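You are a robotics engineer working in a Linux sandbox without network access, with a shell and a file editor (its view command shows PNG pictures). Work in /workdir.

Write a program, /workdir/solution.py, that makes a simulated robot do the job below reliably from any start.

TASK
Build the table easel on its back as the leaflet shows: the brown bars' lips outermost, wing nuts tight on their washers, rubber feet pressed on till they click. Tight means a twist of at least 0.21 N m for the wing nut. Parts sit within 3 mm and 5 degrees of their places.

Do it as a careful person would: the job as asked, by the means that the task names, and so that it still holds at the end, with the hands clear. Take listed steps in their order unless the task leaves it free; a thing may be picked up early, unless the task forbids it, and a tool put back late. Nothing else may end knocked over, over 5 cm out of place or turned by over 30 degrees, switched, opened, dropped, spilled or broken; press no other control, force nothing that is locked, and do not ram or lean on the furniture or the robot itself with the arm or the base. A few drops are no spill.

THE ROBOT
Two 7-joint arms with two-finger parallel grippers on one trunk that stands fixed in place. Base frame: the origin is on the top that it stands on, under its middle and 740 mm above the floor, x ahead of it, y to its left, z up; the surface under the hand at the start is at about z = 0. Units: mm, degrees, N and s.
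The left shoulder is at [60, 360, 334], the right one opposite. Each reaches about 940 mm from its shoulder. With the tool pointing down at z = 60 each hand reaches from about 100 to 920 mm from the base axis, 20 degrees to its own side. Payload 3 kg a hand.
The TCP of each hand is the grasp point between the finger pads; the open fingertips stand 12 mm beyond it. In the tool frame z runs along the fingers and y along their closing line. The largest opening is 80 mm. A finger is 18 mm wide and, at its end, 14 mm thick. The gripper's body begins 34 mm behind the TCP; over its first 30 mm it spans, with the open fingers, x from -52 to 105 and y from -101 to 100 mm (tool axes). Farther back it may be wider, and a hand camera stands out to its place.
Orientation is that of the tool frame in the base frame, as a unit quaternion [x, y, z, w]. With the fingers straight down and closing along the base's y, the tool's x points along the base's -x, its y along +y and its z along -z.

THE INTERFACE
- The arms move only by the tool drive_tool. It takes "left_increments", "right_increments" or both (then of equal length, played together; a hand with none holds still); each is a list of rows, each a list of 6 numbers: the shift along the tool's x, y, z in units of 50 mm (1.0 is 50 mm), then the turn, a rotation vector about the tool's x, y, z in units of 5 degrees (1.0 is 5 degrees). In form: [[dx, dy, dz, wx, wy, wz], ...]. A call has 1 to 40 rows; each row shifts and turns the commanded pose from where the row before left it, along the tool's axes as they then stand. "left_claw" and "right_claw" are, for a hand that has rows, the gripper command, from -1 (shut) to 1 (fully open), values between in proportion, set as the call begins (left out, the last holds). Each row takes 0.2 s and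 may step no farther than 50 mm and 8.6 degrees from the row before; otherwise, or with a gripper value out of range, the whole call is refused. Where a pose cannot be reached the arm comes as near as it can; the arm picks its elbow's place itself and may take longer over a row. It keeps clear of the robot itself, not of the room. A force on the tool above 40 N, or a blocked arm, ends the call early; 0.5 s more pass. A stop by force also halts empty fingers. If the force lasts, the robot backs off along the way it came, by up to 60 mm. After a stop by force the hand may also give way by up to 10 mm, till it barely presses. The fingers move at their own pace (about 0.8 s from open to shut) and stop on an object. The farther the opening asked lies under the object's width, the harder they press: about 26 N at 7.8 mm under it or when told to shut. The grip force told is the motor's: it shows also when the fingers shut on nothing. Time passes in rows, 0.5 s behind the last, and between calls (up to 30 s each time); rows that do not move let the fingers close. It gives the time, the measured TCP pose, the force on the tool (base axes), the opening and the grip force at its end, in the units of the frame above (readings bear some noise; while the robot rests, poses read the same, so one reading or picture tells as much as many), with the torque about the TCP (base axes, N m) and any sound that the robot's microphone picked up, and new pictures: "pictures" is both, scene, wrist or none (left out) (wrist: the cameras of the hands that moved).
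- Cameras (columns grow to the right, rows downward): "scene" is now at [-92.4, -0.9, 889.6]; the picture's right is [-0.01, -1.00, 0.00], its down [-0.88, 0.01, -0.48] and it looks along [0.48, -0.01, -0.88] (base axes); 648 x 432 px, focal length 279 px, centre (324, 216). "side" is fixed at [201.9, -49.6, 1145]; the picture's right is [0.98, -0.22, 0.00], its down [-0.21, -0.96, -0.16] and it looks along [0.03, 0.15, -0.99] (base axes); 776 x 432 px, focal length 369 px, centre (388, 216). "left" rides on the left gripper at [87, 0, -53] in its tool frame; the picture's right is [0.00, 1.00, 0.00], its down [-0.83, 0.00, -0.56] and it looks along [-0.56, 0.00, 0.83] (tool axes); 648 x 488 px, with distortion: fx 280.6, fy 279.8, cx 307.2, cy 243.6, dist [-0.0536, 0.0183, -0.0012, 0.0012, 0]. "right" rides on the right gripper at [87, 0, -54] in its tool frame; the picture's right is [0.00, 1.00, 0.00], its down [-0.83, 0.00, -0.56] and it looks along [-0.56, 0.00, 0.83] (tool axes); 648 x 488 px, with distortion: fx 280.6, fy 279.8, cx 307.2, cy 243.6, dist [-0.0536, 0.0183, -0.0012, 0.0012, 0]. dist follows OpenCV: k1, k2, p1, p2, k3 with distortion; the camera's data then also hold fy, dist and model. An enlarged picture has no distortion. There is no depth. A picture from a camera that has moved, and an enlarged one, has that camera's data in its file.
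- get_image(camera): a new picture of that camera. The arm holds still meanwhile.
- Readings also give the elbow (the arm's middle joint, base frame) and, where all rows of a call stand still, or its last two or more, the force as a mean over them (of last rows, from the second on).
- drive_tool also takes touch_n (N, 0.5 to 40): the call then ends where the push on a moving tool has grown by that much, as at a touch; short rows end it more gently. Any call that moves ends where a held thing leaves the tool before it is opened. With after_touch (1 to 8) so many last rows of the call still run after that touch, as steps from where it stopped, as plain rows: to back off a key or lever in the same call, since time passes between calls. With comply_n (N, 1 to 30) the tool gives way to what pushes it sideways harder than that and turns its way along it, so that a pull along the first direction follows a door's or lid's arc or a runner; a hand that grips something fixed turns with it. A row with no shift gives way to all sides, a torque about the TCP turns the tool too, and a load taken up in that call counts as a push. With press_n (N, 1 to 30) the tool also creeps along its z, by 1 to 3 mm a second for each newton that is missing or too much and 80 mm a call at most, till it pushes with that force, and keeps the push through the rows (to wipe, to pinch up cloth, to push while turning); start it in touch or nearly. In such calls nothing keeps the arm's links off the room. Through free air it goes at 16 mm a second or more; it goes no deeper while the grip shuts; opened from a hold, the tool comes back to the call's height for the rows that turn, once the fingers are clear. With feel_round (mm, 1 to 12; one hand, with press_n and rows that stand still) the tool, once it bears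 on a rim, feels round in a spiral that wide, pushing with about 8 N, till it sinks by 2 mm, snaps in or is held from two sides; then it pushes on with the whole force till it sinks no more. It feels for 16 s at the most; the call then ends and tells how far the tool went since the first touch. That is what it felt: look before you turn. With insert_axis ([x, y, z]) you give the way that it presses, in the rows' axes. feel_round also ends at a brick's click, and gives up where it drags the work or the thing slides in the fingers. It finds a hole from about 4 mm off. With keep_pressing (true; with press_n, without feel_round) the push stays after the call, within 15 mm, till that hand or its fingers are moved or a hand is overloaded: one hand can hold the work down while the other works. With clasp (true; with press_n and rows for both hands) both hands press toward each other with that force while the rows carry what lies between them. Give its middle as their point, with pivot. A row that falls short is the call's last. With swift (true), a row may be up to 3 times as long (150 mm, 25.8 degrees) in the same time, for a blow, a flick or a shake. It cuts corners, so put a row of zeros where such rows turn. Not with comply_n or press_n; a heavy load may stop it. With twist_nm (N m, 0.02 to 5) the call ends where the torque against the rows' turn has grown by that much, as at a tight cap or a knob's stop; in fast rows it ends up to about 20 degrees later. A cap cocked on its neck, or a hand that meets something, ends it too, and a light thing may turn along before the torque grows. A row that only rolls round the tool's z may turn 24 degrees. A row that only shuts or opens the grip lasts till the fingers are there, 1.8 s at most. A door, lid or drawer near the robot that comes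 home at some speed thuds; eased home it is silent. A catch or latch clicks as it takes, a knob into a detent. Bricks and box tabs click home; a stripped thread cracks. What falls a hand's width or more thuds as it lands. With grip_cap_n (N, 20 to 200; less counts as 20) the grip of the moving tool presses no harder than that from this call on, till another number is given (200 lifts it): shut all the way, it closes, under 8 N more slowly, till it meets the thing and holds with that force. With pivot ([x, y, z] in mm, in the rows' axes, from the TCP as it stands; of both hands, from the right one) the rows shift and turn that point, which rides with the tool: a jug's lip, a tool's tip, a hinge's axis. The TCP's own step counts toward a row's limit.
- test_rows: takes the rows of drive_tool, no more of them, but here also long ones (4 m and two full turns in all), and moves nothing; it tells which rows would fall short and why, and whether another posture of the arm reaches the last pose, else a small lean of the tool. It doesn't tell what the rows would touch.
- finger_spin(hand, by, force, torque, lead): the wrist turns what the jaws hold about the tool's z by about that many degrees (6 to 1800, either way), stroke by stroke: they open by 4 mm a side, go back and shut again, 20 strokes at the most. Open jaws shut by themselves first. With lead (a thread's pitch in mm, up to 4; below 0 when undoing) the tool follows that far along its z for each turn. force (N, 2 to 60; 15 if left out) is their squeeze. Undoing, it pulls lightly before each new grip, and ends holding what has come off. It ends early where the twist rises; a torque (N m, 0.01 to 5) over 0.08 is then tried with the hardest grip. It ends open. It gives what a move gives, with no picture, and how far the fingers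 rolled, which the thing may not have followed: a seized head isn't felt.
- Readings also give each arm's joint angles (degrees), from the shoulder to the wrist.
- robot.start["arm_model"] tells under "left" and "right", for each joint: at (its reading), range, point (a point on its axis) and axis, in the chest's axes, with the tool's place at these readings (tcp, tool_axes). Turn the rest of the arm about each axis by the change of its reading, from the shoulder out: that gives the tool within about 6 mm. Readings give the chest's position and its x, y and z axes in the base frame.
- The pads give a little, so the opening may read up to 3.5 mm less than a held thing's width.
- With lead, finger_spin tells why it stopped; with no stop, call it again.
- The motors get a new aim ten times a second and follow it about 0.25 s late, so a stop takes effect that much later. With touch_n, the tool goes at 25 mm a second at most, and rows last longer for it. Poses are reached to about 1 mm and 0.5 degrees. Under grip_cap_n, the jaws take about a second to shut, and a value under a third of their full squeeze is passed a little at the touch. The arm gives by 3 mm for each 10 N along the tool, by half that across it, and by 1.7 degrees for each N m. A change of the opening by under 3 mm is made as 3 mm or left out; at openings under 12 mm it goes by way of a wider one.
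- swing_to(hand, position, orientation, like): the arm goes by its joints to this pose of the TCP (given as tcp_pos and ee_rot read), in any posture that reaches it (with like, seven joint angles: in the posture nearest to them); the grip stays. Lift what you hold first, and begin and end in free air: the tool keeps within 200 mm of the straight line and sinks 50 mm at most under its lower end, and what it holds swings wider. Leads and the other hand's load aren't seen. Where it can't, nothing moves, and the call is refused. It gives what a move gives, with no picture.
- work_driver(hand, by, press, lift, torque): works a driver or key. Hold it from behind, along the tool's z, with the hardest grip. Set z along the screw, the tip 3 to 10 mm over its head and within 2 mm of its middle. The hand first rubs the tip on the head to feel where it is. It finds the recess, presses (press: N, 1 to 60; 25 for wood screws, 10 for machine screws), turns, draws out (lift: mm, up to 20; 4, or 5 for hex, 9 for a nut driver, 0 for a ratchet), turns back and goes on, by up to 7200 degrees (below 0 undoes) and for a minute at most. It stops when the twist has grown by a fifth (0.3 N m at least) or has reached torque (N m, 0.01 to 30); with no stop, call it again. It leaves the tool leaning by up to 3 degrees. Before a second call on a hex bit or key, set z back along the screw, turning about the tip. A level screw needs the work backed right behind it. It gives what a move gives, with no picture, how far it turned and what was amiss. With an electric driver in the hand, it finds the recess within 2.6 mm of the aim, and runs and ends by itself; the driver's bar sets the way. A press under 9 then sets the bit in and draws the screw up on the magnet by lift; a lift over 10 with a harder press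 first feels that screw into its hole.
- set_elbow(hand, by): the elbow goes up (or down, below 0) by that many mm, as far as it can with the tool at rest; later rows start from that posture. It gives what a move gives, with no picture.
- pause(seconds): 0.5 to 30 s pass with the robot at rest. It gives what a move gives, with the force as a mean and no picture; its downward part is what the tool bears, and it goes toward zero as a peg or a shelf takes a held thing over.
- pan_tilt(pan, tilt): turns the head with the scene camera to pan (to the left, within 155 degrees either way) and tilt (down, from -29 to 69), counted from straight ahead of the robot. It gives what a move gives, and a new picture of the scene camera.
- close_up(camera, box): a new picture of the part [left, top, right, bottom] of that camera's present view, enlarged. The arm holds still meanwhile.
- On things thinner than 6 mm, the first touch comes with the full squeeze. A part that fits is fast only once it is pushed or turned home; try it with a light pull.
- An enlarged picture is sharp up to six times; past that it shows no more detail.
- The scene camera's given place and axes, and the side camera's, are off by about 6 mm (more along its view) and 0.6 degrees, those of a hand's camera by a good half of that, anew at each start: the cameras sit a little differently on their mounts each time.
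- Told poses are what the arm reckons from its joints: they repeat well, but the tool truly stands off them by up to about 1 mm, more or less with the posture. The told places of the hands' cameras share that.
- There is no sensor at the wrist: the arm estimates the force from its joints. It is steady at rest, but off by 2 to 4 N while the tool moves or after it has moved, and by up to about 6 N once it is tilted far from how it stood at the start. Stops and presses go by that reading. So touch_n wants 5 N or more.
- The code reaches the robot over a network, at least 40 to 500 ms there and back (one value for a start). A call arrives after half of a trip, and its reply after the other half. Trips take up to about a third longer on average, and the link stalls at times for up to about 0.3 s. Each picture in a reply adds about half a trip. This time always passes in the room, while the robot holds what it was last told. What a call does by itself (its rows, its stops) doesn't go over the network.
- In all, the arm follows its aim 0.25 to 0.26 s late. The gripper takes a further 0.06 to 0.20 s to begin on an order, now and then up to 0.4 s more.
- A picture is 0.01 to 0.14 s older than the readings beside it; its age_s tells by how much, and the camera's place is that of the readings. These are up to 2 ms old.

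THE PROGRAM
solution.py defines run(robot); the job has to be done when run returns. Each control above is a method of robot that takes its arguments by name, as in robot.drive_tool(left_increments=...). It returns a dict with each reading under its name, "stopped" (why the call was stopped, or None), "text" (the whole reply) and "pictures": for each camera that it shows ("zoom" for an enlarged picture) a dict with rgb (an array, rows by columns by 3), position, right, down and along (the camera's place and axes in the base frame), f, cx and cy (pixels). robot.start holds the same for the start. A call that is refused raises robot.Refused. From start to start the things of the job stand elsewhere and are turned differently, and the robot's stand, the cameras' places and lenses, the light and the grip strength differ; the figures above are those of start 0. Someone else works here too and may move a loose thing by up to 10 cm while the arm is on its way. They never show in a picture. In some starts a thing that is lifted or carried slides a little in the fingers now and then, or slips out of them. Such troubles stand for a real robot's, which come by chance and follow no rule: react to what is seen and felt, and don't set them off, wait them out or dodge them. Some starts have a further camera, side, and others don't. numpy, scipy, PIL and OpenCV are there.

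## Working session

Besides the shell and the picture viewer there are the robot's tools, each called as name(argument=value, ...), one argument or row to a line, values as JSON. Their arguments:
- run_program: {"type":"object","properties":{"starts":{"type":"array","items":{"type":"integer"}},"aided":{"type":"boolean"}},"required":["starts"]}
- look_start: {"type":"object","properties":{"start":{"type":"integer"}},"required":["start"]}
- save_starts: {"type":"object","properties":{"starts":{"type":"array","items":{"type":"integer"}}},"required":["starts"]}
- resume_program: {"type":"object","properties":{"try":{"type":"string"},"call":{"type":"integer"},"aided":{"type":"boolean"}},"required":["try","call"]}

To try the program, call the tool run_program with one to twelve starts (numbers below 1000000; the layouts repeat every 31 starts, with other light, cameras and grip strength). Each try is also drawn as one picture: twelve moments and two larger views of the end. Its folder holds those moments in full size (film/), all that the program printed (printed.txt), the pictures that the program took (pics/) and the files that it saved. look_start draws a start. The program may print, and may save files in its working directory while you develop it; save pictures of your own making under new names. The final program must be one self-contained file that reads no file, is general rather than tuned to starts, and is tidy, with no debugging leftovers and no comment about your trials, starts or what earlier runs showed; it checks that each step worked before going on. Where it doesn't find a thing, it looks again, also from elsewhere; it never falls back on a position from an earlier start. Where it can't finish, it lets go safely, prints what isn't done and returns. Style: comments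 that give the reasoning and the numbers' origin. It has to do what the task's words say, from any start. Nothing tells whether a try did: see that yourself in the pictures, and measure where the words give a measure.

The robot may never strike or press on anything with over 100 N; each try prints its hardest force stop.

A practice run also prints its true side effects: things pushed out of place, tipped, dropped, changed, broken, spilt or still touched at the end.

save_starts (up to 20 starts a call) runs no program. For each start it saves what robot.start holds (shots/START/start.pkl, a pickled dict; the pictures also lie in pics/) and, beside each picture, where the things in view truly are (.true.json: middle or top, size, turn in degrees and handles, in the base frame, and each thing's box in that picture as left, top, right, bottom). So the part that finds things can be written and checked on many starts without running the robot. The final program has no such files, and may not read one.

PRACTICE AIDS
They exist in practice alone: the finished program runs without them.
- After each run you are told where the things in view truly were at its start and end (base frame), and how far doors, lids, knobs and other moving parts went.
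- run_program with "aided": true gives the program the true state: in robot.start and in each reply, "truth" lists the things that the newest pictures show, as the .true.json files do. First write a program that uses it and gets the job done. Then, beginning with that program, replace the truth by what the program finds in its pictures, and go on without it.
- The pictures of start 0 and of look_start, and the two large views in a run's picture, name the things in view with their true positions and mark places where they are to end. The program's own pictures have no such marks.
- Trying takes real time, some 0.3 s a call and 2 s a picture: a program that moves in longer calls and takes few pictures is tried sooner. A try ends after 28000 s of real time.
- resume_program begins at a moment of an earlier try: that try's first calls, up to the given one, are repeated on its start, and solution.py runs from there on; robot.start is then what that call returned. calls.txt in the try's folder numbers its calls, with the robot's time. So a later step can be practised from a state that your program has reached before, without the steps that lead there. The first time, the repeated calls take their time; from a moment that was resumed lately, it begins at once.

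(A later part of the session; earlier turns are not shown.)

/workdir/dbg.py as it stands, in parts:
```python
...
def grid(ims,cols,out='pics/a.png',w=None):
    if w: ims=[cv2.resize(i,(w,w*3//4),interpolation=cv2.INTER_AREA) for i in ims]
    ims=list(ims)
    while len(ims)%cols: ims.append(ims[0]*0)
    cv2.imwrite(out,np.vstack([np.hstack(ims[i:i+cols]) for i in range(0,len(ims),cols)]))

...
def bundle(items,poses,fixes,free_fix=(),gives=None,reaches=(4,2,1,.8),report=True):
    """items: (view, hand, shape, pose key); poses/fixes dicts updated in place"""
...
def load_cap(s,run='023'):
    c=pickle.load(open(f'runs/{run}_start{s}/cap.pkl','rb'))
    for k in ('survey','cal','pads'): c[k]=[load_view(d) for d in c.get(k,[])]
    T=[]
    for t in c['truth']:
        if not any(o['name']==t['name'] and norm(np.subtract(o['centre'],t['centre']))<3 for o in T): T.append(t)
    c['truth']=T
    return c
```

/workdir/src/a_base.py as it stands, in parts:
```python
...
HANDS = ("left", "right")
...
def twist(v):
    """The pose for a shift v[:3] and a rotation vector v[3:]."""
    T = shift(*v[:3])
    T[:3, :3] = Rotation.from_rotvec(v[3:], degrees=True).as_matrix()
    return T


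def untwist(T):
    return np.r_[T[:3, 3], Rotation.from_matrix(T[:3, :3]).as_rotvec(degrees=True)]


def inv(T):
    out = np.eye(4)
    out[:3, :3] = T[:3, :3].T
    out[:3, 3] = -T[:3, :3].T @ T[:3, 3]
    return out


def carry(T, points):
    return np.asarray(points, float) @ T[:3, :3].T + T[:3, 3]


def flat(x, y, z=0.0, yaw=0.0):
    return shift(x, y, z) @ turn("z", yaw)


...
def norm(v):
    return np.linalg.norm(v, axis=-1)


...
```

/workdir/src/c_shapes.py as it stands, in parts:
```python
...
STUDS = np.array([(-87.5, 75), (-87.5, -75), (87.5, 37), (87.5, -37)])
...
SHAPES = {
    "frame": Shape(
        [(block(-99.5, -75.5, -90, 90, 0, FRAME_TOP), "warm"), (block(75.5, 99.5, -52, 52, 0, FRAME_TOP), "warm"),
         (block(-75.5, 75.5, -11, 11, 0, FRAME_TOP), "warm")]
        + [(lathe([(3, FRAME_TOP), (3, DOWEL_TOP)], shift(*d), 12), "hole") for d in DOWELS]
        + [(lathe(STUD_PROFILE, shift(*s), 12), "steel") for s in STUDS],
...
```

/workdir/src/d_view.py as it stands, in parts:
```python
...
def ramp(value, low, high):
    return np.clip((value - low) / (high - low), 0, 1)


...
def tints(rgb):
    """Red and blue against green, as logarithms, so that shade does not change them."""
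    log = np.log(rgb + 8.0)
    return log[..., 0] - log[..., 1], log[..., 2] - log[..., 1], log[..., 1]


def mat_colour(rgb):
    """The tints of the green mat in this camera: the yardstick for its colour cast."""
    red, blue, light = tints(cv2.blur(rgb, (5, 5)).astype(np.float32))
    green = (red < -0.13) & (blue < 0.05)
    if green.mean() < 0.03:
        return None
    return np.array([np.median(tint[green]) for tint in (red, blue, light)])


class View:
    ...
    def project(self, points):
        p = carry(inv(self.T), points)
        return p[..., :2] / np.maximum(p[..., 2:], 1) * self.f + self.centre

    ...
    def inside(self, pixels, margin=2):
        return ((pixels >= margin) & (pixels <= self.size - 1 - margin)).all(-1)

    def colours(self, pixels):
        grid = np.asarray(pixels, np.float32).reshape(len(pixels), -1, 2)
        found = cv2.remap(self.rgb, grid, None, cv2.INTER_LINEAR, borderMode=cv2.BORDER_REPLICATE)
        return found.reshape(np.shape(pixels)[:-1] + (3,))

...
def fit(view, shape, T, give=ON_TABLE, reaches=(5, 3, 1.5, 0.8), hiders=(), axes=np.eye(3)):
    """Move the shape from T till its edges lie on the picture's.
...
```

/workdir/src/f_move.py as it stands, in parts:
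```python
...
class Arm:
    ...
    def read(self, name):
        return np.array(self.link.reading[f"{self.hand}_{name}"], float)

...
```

View /workdir/pics/a.png

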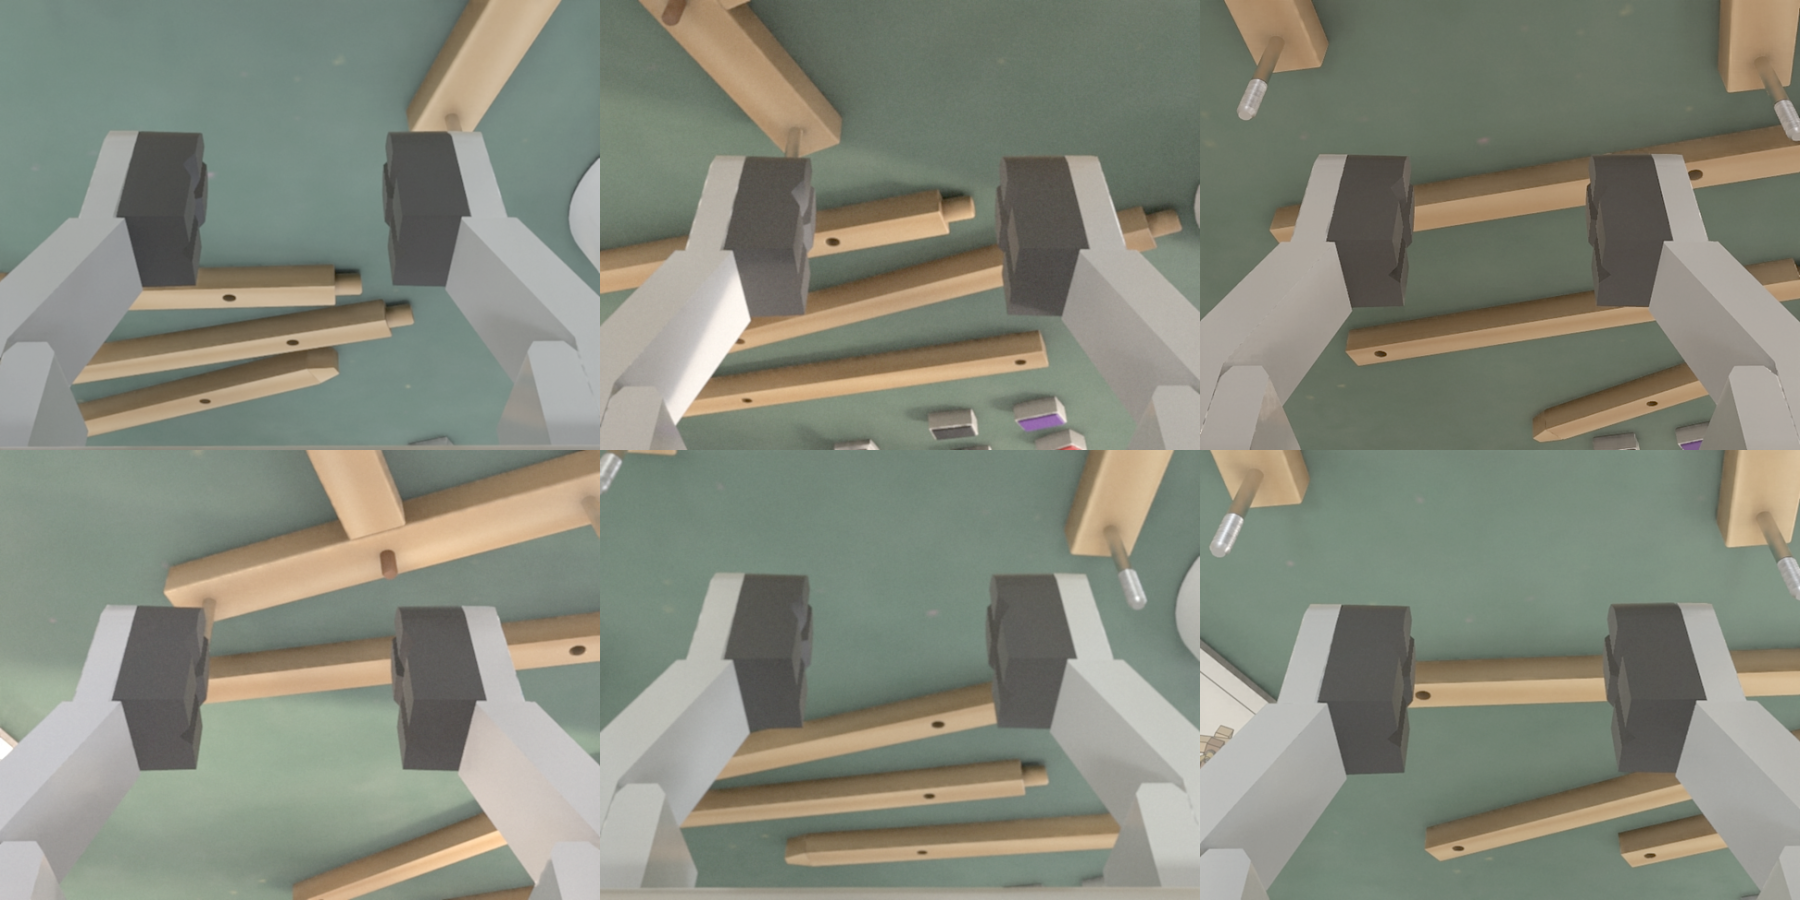

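```bash
cd /workdir; cat > t.py <<'E'
exec(open('dbg.py').read())
res={}
for s in range(12):
    c=load_cap(s)
    F=[t for t in c['truth'] if 'frame' in t['name']][0]
    sh=SHAPES['frame']
    for h in HANDS:
        vs=[v for v in c['cal']+c['survey'] if v.hand==h]
        best=None
        v=[v for v in c['cal'] if v.hand==h]
        if len(v)<3: continue
        T0=max((fit(v[0],sh,flat(*F['centre'][:2],0,F['yaw']+a),reaches=(10,6,3,1.5)) for a in (0,180)),key=lambda r:r[1])[0]
        vs=[v for v in vs if v.inside(v.project(carry(T0,STUDS@np.eye(2,3))),10).sum()>=3]
        poses={'F':T0}; fixes={h:np.eye(4)}
        E=bundle([(v,h,sh,'F') for v in vs],poses,fixes,[h],reaches=(9,6,4,2,1,.8),report=False)
        e=np.concatenate(E)
        print(s,h,len(v),len(vs),untwist(fixes[h]),'med %.2f'%np.median(abs(e)),(poses['F'][:2,3]-F['centre'][:2]))
        res[s,h]=(fixes[h],len(v))
pickle.dump(res,open('fixes023.pkl','wb'))
E
time python t.py
```

```text
0 left 3 6 [-4.05  1.69 -1.2  -0.34 -0.02 -0.09] med 0.20 [ 0.26 -0.75]
0 right 4 5 [ 1.53  3.64 -6.17  0.08  0.24 -0.03] med 0.23 [ 0.1  -0.09]Traceback (most recent call last):
  File "/workdir/t.py", line 12, in <module>
    T0=max((fit(v[0],sh,flat(*F['centre'][:2],0,F['yaw']+a),reaches=(10,6,3,1.5)) for a in (0,180)),key=lambda r:r[1])[0]
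       ~~~^^^^^^^^^^^^^^^^^^^^^^^^^^^^^^^^^^^^^^^^^^^^^^^^^^^^^^^^^^^^^^^^^^^^^^^^^^^^^^^^^^^^^^^^^^^^^^^^^^^^^^^^^^^^
  File "/workdir/t.py", line 12, in <genexpr>
    T0=max((fit(v[0],sh,flat(*F['centre'][:2],0,F['yaw']+a),reaches=(10,6,3,1.5)) for a in (0,180)),key=lambda r:r[1])[0]
            ~~~^^^^^^^^^^^^^^^^^^^^^^^^^^^^^^^^^^^^^^^^^^^^^^^^^^^^^^^^^^^^^^^^^^
  File "<string>", line 520, in fit
  File "<string>", line 488, in find_edges
  File "<string>", line 408, in ink
TypeError: 'NoneType' object is not iterable

real	0m1.106s
user	0m1.646s
sys	0m0.108s
```

```bash
cd /workdir; python - <<'E'
s=open('dbg.py').read()
s=s.replace("    T=[]\n    for t in c['truth']:","    for h in HANDS:\n        ms=[v.mat for v in c['survey'] if v.hand==h and v.mat is not None]\n        for v in c['survey']+c['cal']+c['pads']:\n            if v.hand==h and v.mat is None: v.mat=np.median(ms,0)\n    T=[]\n    for t in c['truth']:")
open('dbg.py','w').write(s)
E
time python t.py
```

```text
0 left 3 6 [-4.05  1.69 -1.2  -0.34 -0.02 -0.09] med 0.20 [ 0.26 -0.75]
0 right 4 5 [ 1.53  3.64 -6.17  0.08  0.24 -0.03] med 0.23 [ 0.1  -0.09]
numpy/_core/fromnumeric.py:3860: RuntimeWarning: Mean of empty slice.
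  return _methods._mean(a, axis=axis, dtype=dtype,
numpy/_core/_methods.py:144: RuntimeWarning: invalid value encountered in scalar divide
  ret = ret.dtype.type(ret / rcount)
Traceback (most recent call last):
  File "/workdir/t.py", line 12, in <module>
    T0=max((fit(v[0],sh,flat(*F['centre'][:2],0,F['yaw']+a),reaches=(10,6,3,1.5)) for a in (0,180)),key=lambda r:r[1])[0]
       ~~~^^^^^^^^^^^^^^^^^^^^^^^^^^^^^^^^^^^^^^^^^^^^^^^^^^^^^^^^^^^^^^^^^^^^^^^^^^^^^^^^^^^^^^^^^^^^^^^^^^^^^^^^^^^^
  File "/workdir/t.py", line 12, in <genexpr>
    T0=max((fit(v[0],sh,flat(*F['centre'][:2],0,F['yaw']+a),reaches=(10,6,3,1.5)) for a in (0,180)),key=lambda r:r[1])[0]
            ~~~^^^^^^^^^^^^^^^^^^^^^^^^^^^^^^^^^^^^^^^^^^^^^^^^^^^^^^^^^^^^^^^^^^
  File "<string>", line 520, in fit
  File "<string>", line 488, in find_edges
  File "<string>", line 408, in ink
TypeError: 'numpy.float64' object is not iterable

real	0m0.981s
user	0m1.596s
sys	0m0.104s
```

```bash
cd /workdir; cp t.py t_bundle.py; cat > t.py <<'E'
exec(open('dbg.py').read())
ims=[]
for s in range(12):
    c=load_cap(s)
    for v in (c['survey'][2],c['survey'][6]):
        r,b,l=tints(cv2.blur(v.rgb,(5,5)))
        # mat sample: point (150,0)...
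        body=(slice(475,486),slice(100,550))
        g=(slice(0,250),slice(100,550))
        H,xe,ye=np.histogram2d(r[g].ravel(),b[g].ravel(),bins=60,range=[[-.6,.6],[-.6,.6]])
        i,j=np.unravel_index(H.argmax(),H.shape)
        print(s,v.hand,'body',np.array([np.median(t[body]) for t in (r,b,l)]),'mode',np.array([xe[i]+.01,ye[j]+.01]),'mat',v.mat)
    ims.append(c['survey'][6].rgb.astype(np.uint8)[...,::-1])
grid(ims,4,w=480)
E
python t.py 2>/dev/null
```

```text
0 left body [0.   0.   5.13] mode [-0.21 -0.09] mat [-0.22 -0.08  4.69]
0 right body [0.   0.   5.08] mode [-0.23 -0.09] mat [-0.22 -0.1   4.55]
1 left body [-0.02  0.    5.02] mode [-0.25 -0.09] mat [-0.25 -0.1   4.3 ]
1 right body [-0.    0.02  4.91] mode [-0.23 -0.07] mat [-0.23 -0.07  4.37]
2 left body [ 0.13 -0.12  4.84] mode [-0.11 -0.19] mat nan
2 right body [ 0.04 -0.02  5.18] mode [-0.15 -0.17] mat [-0.16 -0.18  4.43]
3 left body [ 0.04 -0.03  5.09] mode [-0.17 -0.13] mat [-0.17 -0.14  4.47]
3 right body [ 0.07 -0.07  5.26] mode [-0.13 -0.19] mat [-0.14 -0.19  4.44]
4 left body [ 0.06 -0.02  4.96] mode [-0.15 -0.15] mat [-0.15 -0.15  4.37]
4 right body [ 0.04 -0.01  4.83] mode [-0.19 -0.11] mat [-0.17 -0.11  4.28]
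5 left body [ 0.07 -0.06  4.95] mode [-0.17 -0.11] mat [-0.16 -0.12  4.56]
5 right body [ 0.04 -0.01  5.27] mode [-0.15 -0.11] mat [-0.16 -0.11  4.77]
6 left body [ 0.02 -0.02  5.01] mode [-0.19 -0.15] mat [-0.18 -0.14  4.42]
6 right body [ 0.01 -0.02  5.34] mode [-0.19 -0.15] mat [-0.19 -0.15  4.63]
7 left body [-0.   -0.04  5.04] mode [-0.19 -0.15] mat [-0.2  -0.15  4.64]
7 right body [ 0.01 -0.03  5.16] mode [-0.17 -0.15] mat [-0.19 -0.15  4.7 ]
8 left body [-0.01 -0.03  4.95] mode [-0.21 -0.13] mat [-0.21 -0.13  4.56]
8 right body [ 0.02 -0.06  5.21] mode [-0.19 -0.17] mat [-0.19 -0.16  4.64]
9 left body [ 0.07 -0.08  5.19] mode [-0.13 -0.21] mat [-0.15 -0.21  4.51]
9 right body [ 0.06 -0.07  5.28] mode [-0.17 -0.19] mat [-0.16 -0.19  4.6 ]
10 left body [ 0.04 -0.02  4.94] mode [-0.17 -0.13] mat [-0.17 -0.13  4.52]
10 right body [-0.01  0.01  5.02] mode [-0.21 -0.11] mat [-0.22 -0.12  4.47]
11 left body [0.05 0.01 4.85] mode [-0.15 -0.07] mat [-0.16 -0.08  4.44]
11 right body [ 0.07 -0.    4.97] mode [-0.13 -0.09] mat [-0.15 -0.09  4.55]
```

View /workdir/pics/a.png

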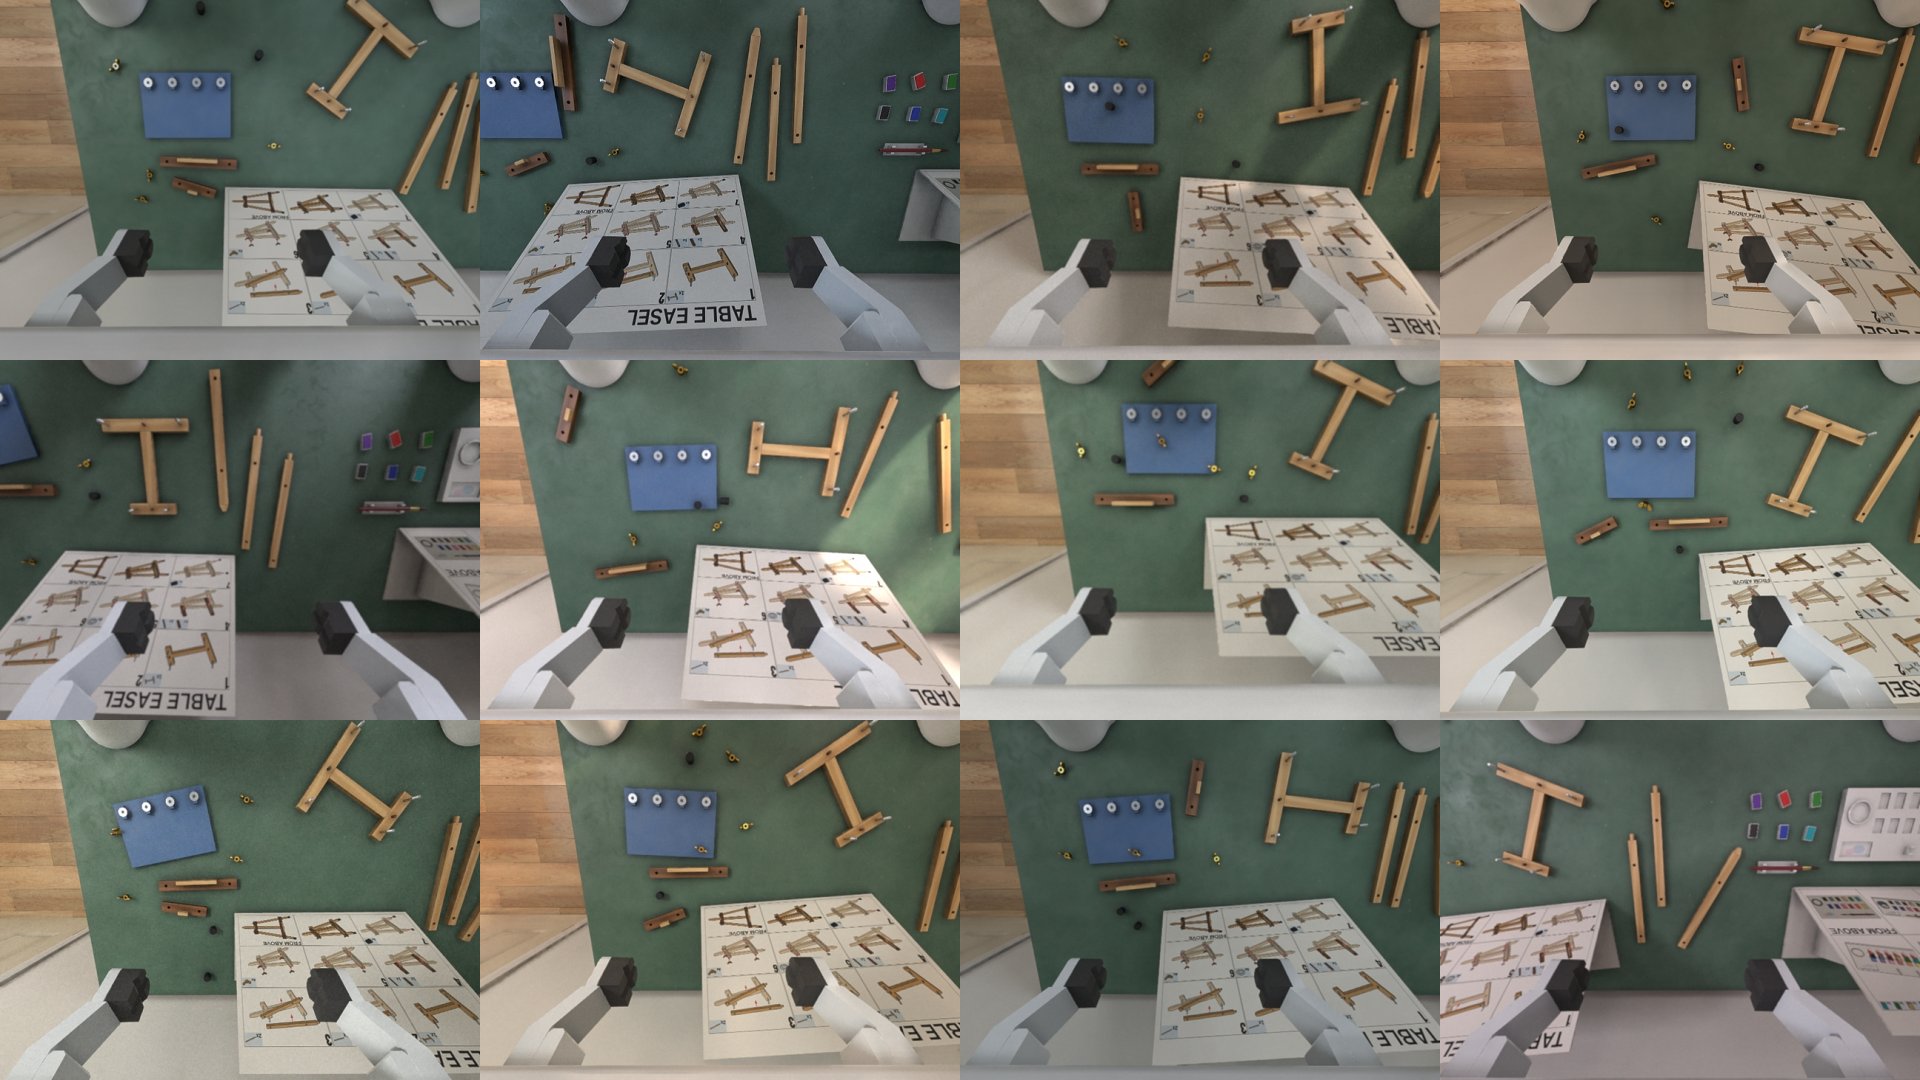

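```bash
cd /workdir; python - <<'E'
s=open('src/d_view.py').read()
s=s.replace("green = (red < -0.13) & (blue < 0.05)","green = (red + blue < -0.15) & (red < -0.04) & (blue < 0.03)")
open('src/d_view.py','w').write(s)
s=open('dbg.py').read()
s=s.replace("        ms=[v.mat for v in c['survey'] if v.hand==h and v.mat is not None]\n","        for v in c['survey']: v.mat=mat_colour(v.rgb)\n        ms=[v.mat for v in c['survey'] if v.hand==h and v.mat is not None]\n").replace("if v.hand==h and v.mat is None: v.mat=np.median(ms,0)","if v.hand==h: v.mat=np.median(ms,0)")
s=s.replace("        for v in c['survey']: v.mat=mat_colour(v.rgb)\n","        for v in c['survey']:\n            if v.hand==h: v.mat=mat_colour(v.rgb)\n")
open('dbg.py','w').write(s)
E
time python t_bundle.py
```

```text
0 left 3 6 [-4.04  1.69 -1.2  -0.34 -0.02 -0.09] med 0.20 [ 0.26 -0.75]
0 right 4 5 [ 1.55  3.65 -6.17  0.08  0.24 -0.03] med 0.22 [ 0.1  -0.09]
2 left 3 6 [-1.06  0.99  3.28  0.01 -0.02 -0.5 ] med 0.23 [-0.02  1.17]
2 right 4 5 [ 0.36 -1.95 -4.17 -0.34 -0.01 -0.13] med 0.30 [-1.25 -0.22]
3 left 3 6 [ 0.57 -4.2  -5.59 -0.13 -0.07 -0.43] med 0.27 [ 0.   -2.12]
3 right 4 5 [ 0.44 -0.23 -8.3   0.25 -0.3   0.33] med 0.23 [ 1.37 -0.95]
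4 right 3 7 [-1.05 -0.92  3.2  -0.2  -0.55  0.07] med 0.42 [-0.69  0.37]
5 left 6 8 [-0.88 -1.51 -1.3  -0.   -0.08 -0.31] med 0.24 [ 0.31 -0.93]
5 right 6 8 [ 0.65  0.8  -1.02  0.38  0.16 -0.13] med 0.26 [0.47 0.19]
6 left 3 6 [-0.62 -0.96 -3.55 -0.25 -0.18 -0.19] med 0.28 [-0.53  0.44]
7 left 6 9 [-2.24 -1.    3.78 -0.06  0.24  0.18] med 0.30 [-0.35 -1.26]
7 right 6 8 [-1.55  1.42  1.48  0.01  0.09  0.33] med 0.23 [ 1.73 -0.83]
8 right 4 5 [ 0.88 -2.3   3.58  0.48 -0.26  0.12] med 0.19 [0.29 1.3 ]
9 left 3 6 [-0.16  2.86  0.91 -0.3  -0.08  0.09] med 0.35 [-0.11 -0.82]
9 right 4 5 [-1.05  0.64 -2.4  -0.08 -0.1   0.08] med 0.24 [0.06 0.56]
10 right 5 6 [ 5.48  0.86 -3.92  0.66 -0.3  -0.11] med 0.21 [-0.08 -0.65]
11 right 3 7 [ 1.55  1.33  2.45  0.   -0.23  0.08] med 0.39 [-0.01  0.38]
real	0m6.553s
user	0m12.134s
sys	0m0.288s
```

```bash
cd /workdir; cat > t.py <<'E'
exec(open('dbg.py').read())
FX=pickle.load(open('fixes023.pkl','rb'))
EDGES=np.array([[(9,7.8,10),(9,7.8,-5)],[(8,6.5,-6),(-8,6.5,-6)],[(9,1.5,12),(9,7,12)],[(-9,1.5,-6),(-9,6,-6)],[(9,11.5,10),(9,13,-5)]],float)
ims=[]
for s,h in ((5,'right'),(7,'left')):
    c=load_cap(s)
    for v in [[v for v in c['pads'] if v.hand==h][0],[v for v in c['survey'] if v.hand==h][-1]]:
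        v.T=v.told@FX[s,h][0]
        k=3 if v.opening<50 else 7
        im=cv2.resize(np.uint8(255*(v.rgb[...,::-1]/255.)**0.6),None,fx=k,fy=k,interpolation=cv2.INTER_CUBIC)
        for e in EDGES:
            for side in (1,-1):
                p=v.project(carry(v.tool,(e+(0,v.opening/2,0))*(1,side,1)))
                cv2.line(im,*[tuple(((q+.5)*k*8-4).astype(int)) for q in p],(0,0,255),1,cv2.LINE_AA,3)
        p=v.project(carry(v.tool,[(19,-80,-34),(19,80,-34)])); cv2.line(im,*[tuple(((q+.5)*k*8-4).astype(int)) for q in p],(0,0,255),1,cv2.LINE_AA,3)
        p=((v.project(carry(v.tool,(0,v.opening/2+8,-8)))+.5)*k).astype(int)
        im=cv2.copyMakeBorder(im,0,800,0,800,0)
        ims.append(im[p[1]-450:p[1]+650,p[0]-230:p[0]+230])
grid(ims,4)
E
python t.py
```

```text
(no output)
```

View /workdir/pics/a.png

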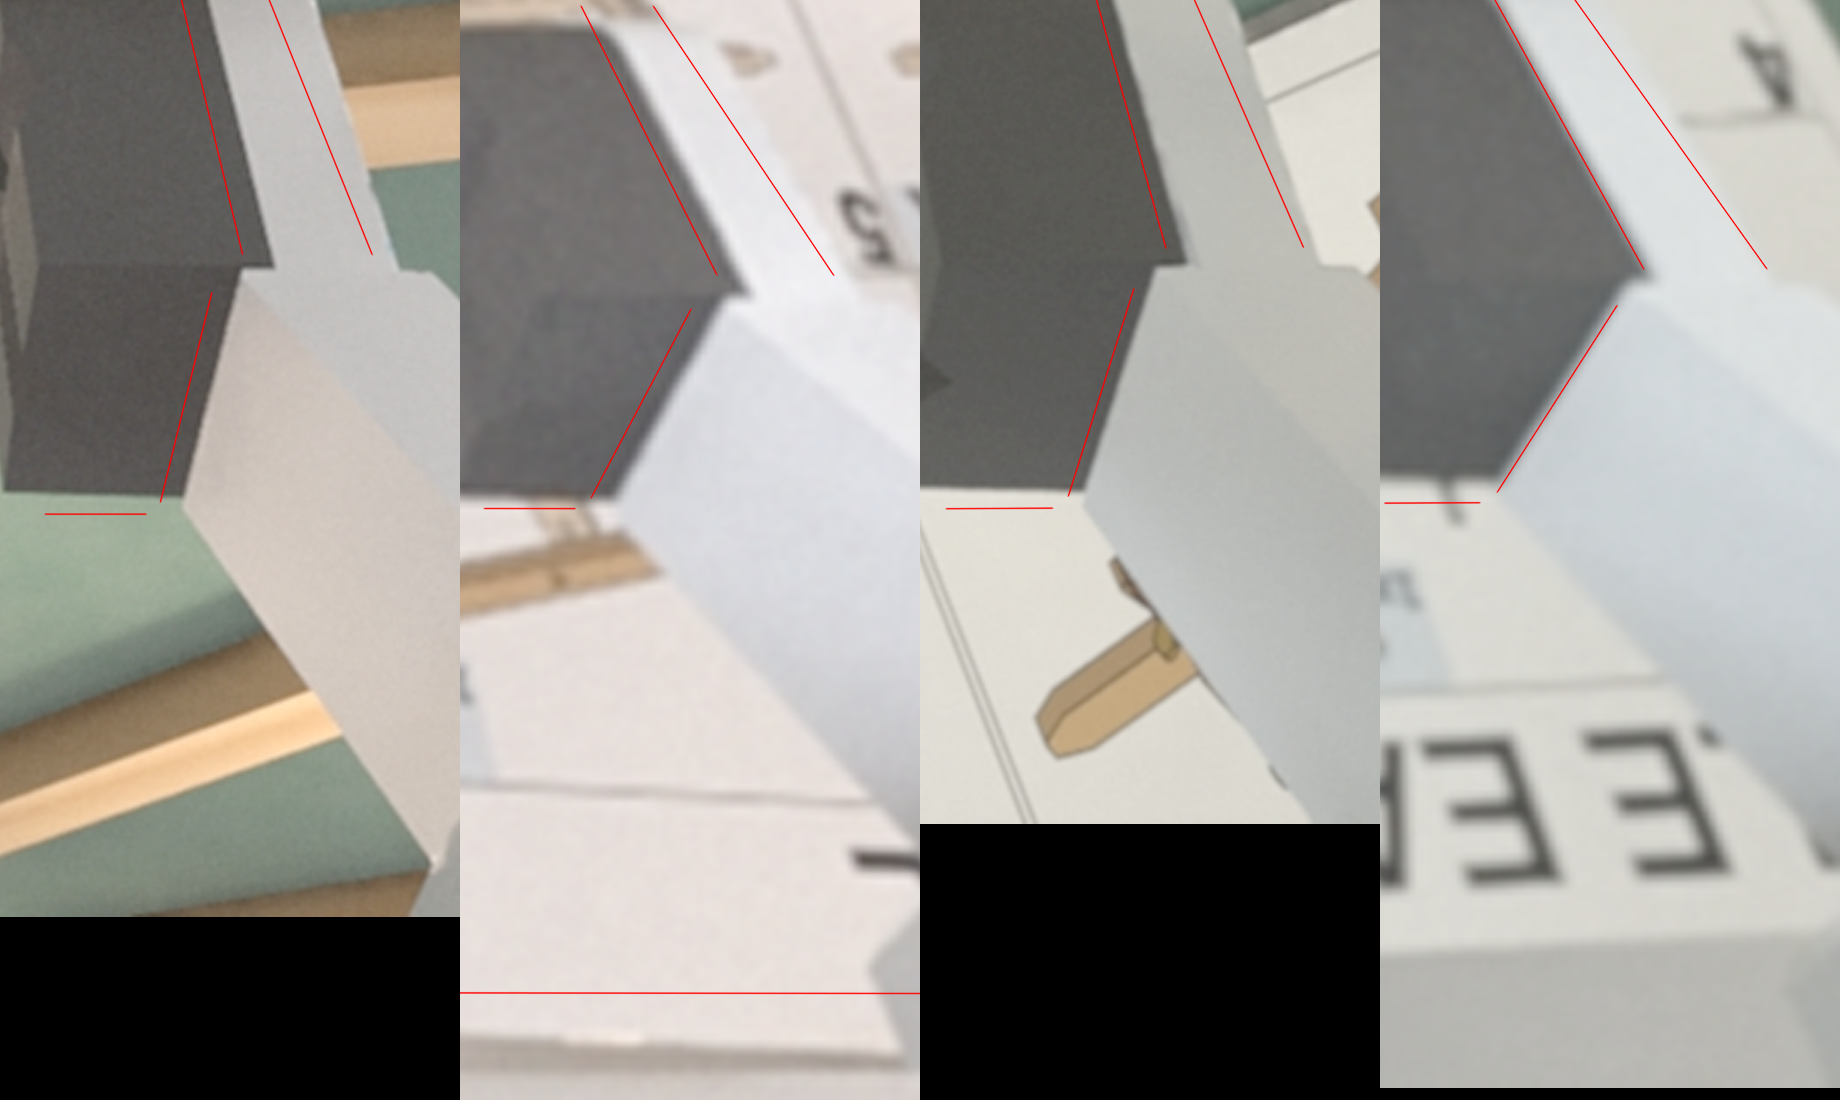

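```bash
cd /workdir; cat > src/d_zcal.py <<'E'


# Straight edges of the hand that its camera sees, as (one end, other end, way out of the dark part).
# For the pads, y counts from the gripping face; they are the borders with the white shell and the
# pad's two ends. All were measured in the hand cameras' pictures.
PAD_EDGES = np.array([[(9, 8.2, 9), (9, 8.8, -4), (0, 1, 0)], [(7, 7.2, -6), (-7, 7.2, -6), (0, 1, 0)],
                      [(9, 2, 11), (9, 6.5, 11), (0, 0, 1)], [(-8.5, 2, -5.5), (-8.5, 6, -5.5), (0, 0, -1)]])
BODY_EDGE = np.array([(19, 42, -35.5), (19, 62, -35.5), (0, 0, 1)])


def seat_camera(views, debug=None):
    """How a hand's camera truly sits on its mount, from pictures of its own fingers.

    Gives the change of the camera's pose, and the share of the pads' edges found in place.
    """
    def edges(view):
        lines = np.concatenate([PAD_EDGES + np.outer((1, 1, 0), (0, view.opening / 2, 0)), [BODY_EDGE]])
        a, b, out = np.concatenate([lines, lines * (1, -1, 1)]).repeat(8, 0).transpose(1, 0, 2)
        points = a + (b - a) * np.resize(np.linspace(0, 1, 8), len(a))[:, None]
        return [carry(inv(view.told) @ view.tool, p) for p in (points, points + 0.01 * (b - a), points + out)]

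    def pixels(view, points):
        return points[..., :2] / points[..., 2:] * view.f + view.centre

    def light(view, where):
        return np.log(view.colours(where).sum(-1) + 30)

    pad = np.resize([True] * len(PAD_EDGES) + [False], 2 * len(PAD_EDGES) + 2).repeat(8)
    # First the shift that puts dark inside and light outside the pads' edges.
    trials = np.array(list(itertools.product(np.arange(-9, 9.1, 0.75), np.arange(-9, 9.1, 0.75), np.arange(-15, 15.1, 1.5))))
    points, _, out = (p[pad][::2] for p in edges(views[0]))
    outside, inside = (light(views[0], pixels(views[0], p - trials[:, None])) for p in (out, 2 * points - out))
    change = np.r_[trials[np.minimum(outside - inside, 0.6).mean(1).argmax()], 0, 0, 0]
    for reach in (2, 1.2, 0.8):
        finds = []
        for view in views:
            points = edges(view)
            at, along, out = (pixels(view, carry(inv(twist(change)), p)) for p in points)
            normal = (along - at)[:, ::-1] * (1, -1) / norm(along - at)[:, None]
            normal *= np.sign((normal * (out - at)).sum(1))[:, None]
            scale = points[0][:, 2] / view.f[0]
            steps = np.linspace(-reach, reach, 25) / scale[:, None]
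            profile = view.colours(at[:, None] + steps[..., None] * normal[:, None])
            rise = np.diff(ndimage.gaussian_filter1d(profile, 1.2, axis=1, mode="nearest"), axis=1)
            rise = np.where(pad[:, None], rise.sum(-1), norm(rise))
            peak = np.maximum(rise - 0.6 * rise.max(1, keepdims=True), 1e-9)
            offset = (peak * (steps[:, 1:] + steps[:, :-1]) / 2).sum(1) / peak.sum(1)
            weight = ramp(rise.max(1) * 12 / reach, 20, 60) * view.inside(at, 5)
            finds.append((view, points[0], at + offset[:, None] * normal, normal * scale[:, None], weight))

        def misses(v):
            return np.array([((pixels(view, carry(inv(twist(v)), points)) - found) * normal).sum(1)
                             for view, points, found, normal, _ in finds])

        weights = np.array([find[-1] for find in finds])
        # The mount is off by some 3 mm and 0.25 degrees; an edge point counts as sure to 0.2 mm.
        change = least_squares(lambda v: np.r_[(misses(v) * weights).ravel() / 0.2, v / (9, 9, 9, 0.25, 0.25, 0.25)],
                               change, loss="soft_l1").x
    if debug is not None:
        debug.append((finds, misses(change)))
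    return twist(change), float(np.mean(((abs(misses(change)) < 0.25) & (weights > 0.3))[:, pad]))
E
cat > t.py <<'E'
exec(open('dbg.py').read())
FX=pickle.load(open('fixes023.pkl','rb'))
data={}
for s in range(12):
    c=load_cap(s)
    for h in HANDS:
        vs=[v for v in c['survey'] if v.hand==h][-1:]+[v for v in c['pads'] if v.hand==h][:1]
        if len(vs)==2: data[s,h]=vs
print(len(data))
def once(show=False):
    M=[];D=[]
    for k,vs in data.items():
        dbg=[]; fix,q=seat_camera(vs,dbg); finds,m=dbg[0]
        W=np.array([f[-1] for f in finds])
        m=np.where(W>.3,m,np.nan).reshape(2,2,5,2,4); M.append(m)
        if k in FX:
            v=vs[0]; mount=inv(v.tool)@v.told
            E=mount@fix@inv(FX[k][0])@inv(mount)   # tool-frame: bundle -> pads
            D.append(np.r_[untwist(E),FX[k][1]])
        if show: print(k,round(q,2),untwist(fix),D[-1] if k in FX else '')
    return np.array(M),np.array(D)
import warnings; warnings.simplefilter('ignore')
M,D=once(True)
print(np.nanmedian(M,axis=(0,2,5)).reshape(2,10)); print(np.nanstd(M,axis=(0,2,5)).reshape(2,10)); print(np.median(D,0),D.std(0))
E
time python t.py
```

```text
20
(0, 'left') 0.52 [-2.37  2.57 -0.28  0.11 -0.43  0.17] [-0.84  0.82  0.95  0.2   0.45  0.45  3.  ]
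(0, 'right') 0.43 [ 5.84  3.58 -5.01  0.27 -1.77  1.3 ] [-0.23 -0.01  1.21  0.92  0.19  2.22  4.  ]
(1, 'right') 0.55 [ 1.99  3.2   2.14  0.68 -0.53  0.1 ] 
(2, 'left') 0.4 [ 2.27 -0.1   4.43 -0.59 -2.09  0.76] [-0.21 -0.76  0.64  1.   -0.61  2.2   3.  ]
(2, 'right') 0.38 [-0.55  1.12 -4.18  1.21  0.38  0.06] [-1.02 -0.4   0.7  -0.44  1.55 -0.07  4.  ]
(3, 'left') 0.41 [-5.39 -3.96 -3.33 -0.57  2.76 -1.94] [-1.72  0.09  0.93 -1.48 -0.43 -2.84  3.  ]
(3, 'right') 0.47 [ 3.88 -1.05 -7.66  0.   -1.38  1.15] [ 0.1   0.96  0.6   0.44 -0.24  1.28  4.  ]
(4, 'left') 0.52 [ 1.27 -0.77 -2.64  0.6  -1.05  0.47] 
(4, 'right') 0.54 [-1.61 -0.43  5.1  -0.54 -0.05  0.68] [-1.78 -0.25  0.77 -0.76 -0.34  0.22  3.  ]
(5, 'left') 0.45 [-6.02 -2.85  1.08 -0.5   3.16 -0.8 ] [-0.5   0.51  1.77 -2.4  -0.49 -2.22  6.  ]
(5, 'right') 0.43 [ 1.82  1.36 -0.01  0.49 -0.26  0.28] [-0.92  0.19  0.68  0.12  0.11  0.57  6.  ]
(6, 'left') 0.32 [-1.5   2.03 -2.44  0.91 -0.13 -0.13] [-1.95 -0.86  1.06 -0.07  1.16  0.02  3.  ]
(6, 'right') 0.48 [-1.79  1.34 -3.72 -1.78  0.97 -0.55] 
(7, 'left') 0.6 [ -2.13 -15.79  13.72  -9.96   0.63  -0.07] [-0.52  0.86  1.13 -0.19 -9.9  -0.42  6.  ]
(7, 'right') 0.55 [-0.03  2.66  1.76  0.78 -0.55  0.53] [-0.48  0.37  0.66  0.42  0.77  0.53  6.  ]
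(8, 'right') 0.66 [  1.95 -16.23  12.64  -8.49  -0.94   0.56] [-0.11 -0.32  1.29  0.34 -8.97  0.75  4.  ]
(9, 'left') 0.51 [ 1.07 -0.76  3.1  -2.6  -0.22  0.4 ] [-0.33  0.78  0.46 -0.05 -2.3   0.33  3.  ]
(9, 'right') 0.44 [ 0.51 -0.96 -1.11 -0.49 -0.83  0.1 ] [ 0.19  0.34  1.35  0.59 -0.41  0.43  4.  ]
(10, 'right') 0.35 [ 4.33  1.55 -2.99  1.6   0.16 -0.23] [-0.16 -0.28  1.84 -0.32  0.94 -0.36  5.  ]
(11, 'right') 0.25 [  2.97 -14.05  12.3   -9.69  -1.12   0.58] [-0.27 -0.35  1.81  0.46 -9.7   0.92  3.  ]
[[-0.17 -0.03  0.15  0.13  0.38  0.26  0.14  0.09 -0.04 -0.05]
 [-0.47 -0.39 -0.16 -0.19  0.3   0.26  0.03  0.01   nan   nan]]
[[0.23 0.22 0.33 0.29 0.35 0.43 0.25 0.24 0.14 0.21]
 [0.33 0.31 0.36 0.36 0.31 0.36 0.36 0.4   nan  nan]]
[-0.48  0.09  0.95  0.12 -0.34  0.43  4.  ] [0.63 0.55 0.43 0.83 3.74 1.25 1.18]
real	0m2.504s
user	0m2.503s
sys	0m0.261s
```

```bash
cd /workdir; cat > t.py <<'E'
exec(open('dbg.py').read())
import warnings; warnings.simplefilter('ignore')
FX=pickle.load(open('fixes023.pkl','rb'))
data={}
for s in range(12):
    c=load_cap(s)
    for h in HANDS:
        vs=[v for v in c['survey'] if v.hand==h][-1:]+[v for v in c['pads'] if v.hand==h][:1]
        if len(vs)==2 and (s,h) in FX: data[s,h]=vs
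keys=list(data)
G0=np.array([np.concatenate([PAD_EDGES,[BODY_EDGE]])]*2)[:,:,:2]  # finger, edge, end, xyz
OUT=np.concatenate([PAD_EDGES,[BODY_EDGE]])[:,2]
def pts(G,view):
    g=G.copy(); g[:,:4,:,1]+=view.opening/2; g[1,:,:,1]*=-1
    t=np.linspace(0,1,8)[:,None]
    P=g[:,:,0,None]+(g[:,:,1,None]-g[:,:,0,None])*t
    A=np.broadcast_to((g[:,:,1]-g[:,:,0])[:,:,None],P.shape)
    O=np.broadcast_to(np.array([OUT,OUT*(1,-1,1)])[:,:,None],P.shape)
    return [p.reshape(-1,3) for p in (P,P+.01*A,P+O)]
def pix(view,fix,P):
    p=carry(inv(view.told@fix)@view.tool,P); return p[:,:2]/p[:,2:]*view.f+view.centre,p[:,2]/view.f[0]
pad=np.resize([True]*4+[False],10).repeat(8)
fix={k:untwist(FX[k][0]) for k in keys}; G=G0.copy()
FREE=[(0,2),(1,2),(0,2),(0,2),(0,2)]; FREE[0]=(0,1)
for reach in (2.5,1.5,1,.8):
    finds={}
    for k in keys:
        for i,view in enumerate(data[k]):
            (at,sc),(al,_),(out,_)=(pix(view,twist(fix[k]),p) for p in pts(G,view))
            normal=(al-at)[:,::-1]*(1,-1)/norm(al-at)[:,None]; normal*=np.sign((normal*(out-at)).sum(1))[:,None]
            steps=np.linspace(-reach,reach,25)/sc[:,None]
            profile=view.colours(at[:,None]+steps[...,None]*normal[:,None])
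            rise=np.diff(ndimage.gaussian_filter1d(profile,1.2,axis=1,mode='nearest'),axis=1)
            rise=np.where(pad[:,None],rise.sum(-1),norm(rise))
            peak=np.maximum(rise-.6*rise.max(1,keepdims=True),1e-9)
            off=(peak*(steps[:,1:]+steps[:,:-1])/2).sum(1)/peak.sum(1)
            finds[k,i]=(at+off[:,None]*normal,normal*sc[:,None],ramp(rise.max(1)*12/reach,20,60)*view.inside(at,5))
    def geom(x):
        g=G0.copy(); x=x.reshape(2,5,2,2)
        for e in range(5):
            for j,ax in enumerate(FREE[e]): g[:,e,:,ax]+=x[:,e,:,j]
        return g
    def res(x,raw=False):
        g=geom(x[:40]); R=[]
        for n,k in enumerate(keys):
            F=twist(x[40+6*n:][:6])
            for i,view in enumerate(data[k]):
                f,nn,w=finds[k,i]; e=((pix(view,F,pts(g,view)[0])[0]-f)*nn).sum(1)
                R.append(np.where(w>.3,e,np.nan) if raw else e*w/.1)
        if raw: return np.array(R)
        pr=[(x[40+6*n:][:6]-untwist(FX[k][0]))/np.array([.6,.6,.6,.12,.12,.12]) for n,k in enumerate(keys)]
        xx=x[:40].reshape(2,5,2,2)
        return np.r_[np.concatenate(R),np.concatenate(pr),x[:40]/1.5,(xx[:,:,0]-xx[:,:,1]).ravel()/.7,(xx[0]-xx[1]).ravel()/.3]
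    if reach==2.5: x=np.r_[np.zeros(40),np.concatenate([fix[k] for k in keys])]
    x=least_squares(res,x,loss='soft_l1',max_nfev=12).x
    G=geom(x[:40]); fix={k:x[40+6*n:][:6] for n,k in enumerate(keys)}
R=res(x,True).reshape(len(keys),2,2,5,8)
print(G.reshape(2,5,6))
print(np.nanmedian(R,axis=(0,4)).reshape(2,10)); print(np.nanstd(R,axis=(0,4)).reshape(2,10))
for n,k in enumerate(keys):
    v=data[k][0]; mount=inv(v.tool)@v.told
    print(k,[v.opening for v in data[k]],untwist(mount@twist(fix[k])@inv(FX[k][0])@inv(mount)),np.nanmedian(R[n,:,:,:2],axis=(2,3)).ravel(),np.nanmedian(R[n,0,:,4],1))
E
time python t.py
```

```text
[[[  8.29   9.6    9.     8.31   9.74  -4.  ]
  [  7.     8.37  -5.68  -7.     8.03  -6.17]
  [  4.16   2.    13.     4.39   6.5   12.89]
  [-11.78   2.    -4.14 -11.94   6.    -4.14]
  [ 20.45  42.   -36.37  20.72  62.   -36.33]]

 [[  7.58   9.88   9.     7.75   9.73  -4.  ]
  [  7.     8.03  -6.14  -7.     8.16  -6.03]
  [  4.2    2.    12.81   4.5    6.5   12.62]
  [-12.08   2.    -4.24 -12.29   6.    -4.27]
  [ 17.39  42.   -35.99  17.45  62.   -36.24]]]
[[ 0.02 -0.01  0.2  -0.03  0.    0.02 -0.01  0.25  0.14 -0.01]
 [-0.01  0.   -0.03  0.     nan -0.    0.   -0.06 -0.06   nan]]
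[[0.42 0.31 0.59 0.56 0.22 0.24 0.29 0.45 0.43 0.19]
 [0.15 0.2  0.25 0.21  nan 0.17 0.2  0.3  0.3   nan]]
(0, 'left') [80.0, 30.4] [-0.26  1.15 -0.19  0.74  0.05  1.13] [ 0.06  0.06 -0.04 -0.16] [ 0.   -0.03]
(0, 'right') [80.0, 29.8] [ 0.68  0.29 -0.1   1.29 -0.25  1.78] [-0.22  0.13  0.18 -0.1 ] [-0.06  0.11]
(2, 'left') [80.2, 30.0] [ 0.66 -0.09 -0.13  1.95  0.14  2.39] [-0.18  0.15  0.04 -0.1 ] [nan nan]
(2, 'right') [80.2, 30.0] [-0.37 -0.64 -0.72  0.28  1.53 -0.61] [ 0.37  0.09 -0.25 -0.12] [-0.07  0.01]
(3, 'left') [79.9, 30.2] [-0.98 -0.12 -0.21 -1.53 -0.62 -2.8 ] [ 0.37 -0.18 -0.14  0.28] [ 0.52 -0.24]
(3, 'right') [79.9, 30.1] [ 0.48  1.72 -0.31  1.24 -0.14  2.06] [-0.08  0.26  0.04 -0.23] [-0.1   0.24]
(4, 'right') [80.0, 29.8] [-0.09 -0.14 -0.7   0.22 -0.   -0.59] [-0.31 -0.18  0.08  0.21] [nan nan]
(5, 'left') [80.0, 30.2] [ 0.34  0.52 -0.26 -0.87 -0.47 -1.67] [ 0.06 -0.23 -0.11  0.15] [0.01  nan]
(5, 'right') [80.0, 29.8] [ 0.25  0.37 -0.61  0.36 -0.31  0.28] [-0.13 -0.08  0.05  0.03] [ 0.02 -0.01]
(6, 'left') [80.0, 30.4] [-0.67 -0.79 -0.14  0.26  1.06 -0.03] [-0.16 -0.24  0.03  0.15] [-0.   -0.08]
(7, 'left') [79.9, 29.7] [ 0.25  0.74 -0.52 -0.31 -0.06 -1.06] [-0.   -0.12  0.01  0.11] [nan nan]
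(7, 'right') [79.9, 30.0] [ 0.2   0.48 -0.48  0.69  0.29  0.7 ] [-0.02 -0.03  0.19  0.18] [ 0.01 -0.04]
(8, 'right') [80.0, 30.1] [ 0.52  0.23 -0.27  1.23  0.1   1.58] [-0.16  0.04  0.03 -0.06] [nan nan]
(9, 'left') [80.0, 29.8] [-0.55  0.4  -0.6  -0.3  -0.73 -0.35] [ 0.34  0.11 -0.19 -0.08] [0.   0.02]
(9, 'right') [80.0, 29.6] [ 0.66  0.4  -0.17  0.46 -0.7   0.45] [-0.21  0.    0.07  0.02] [ 0.02 -0.01]
(10, 'right') [80.2, 30.4] [-0.15  0.01  0.22  0.07 -0.75 -0.12] [ 0.12  0.01 -0.06 -0.01] [ 0.01 -0.06]
(11, 'right') [80.0, 30.0] [ 1.08 -0.1   0.18  0.63  0.15  0.49] [-0.35  0.26  0.02 -0.04] [nan nan]
real	0m17.329s
user	0m21.843s
sys	0m0.327s
```

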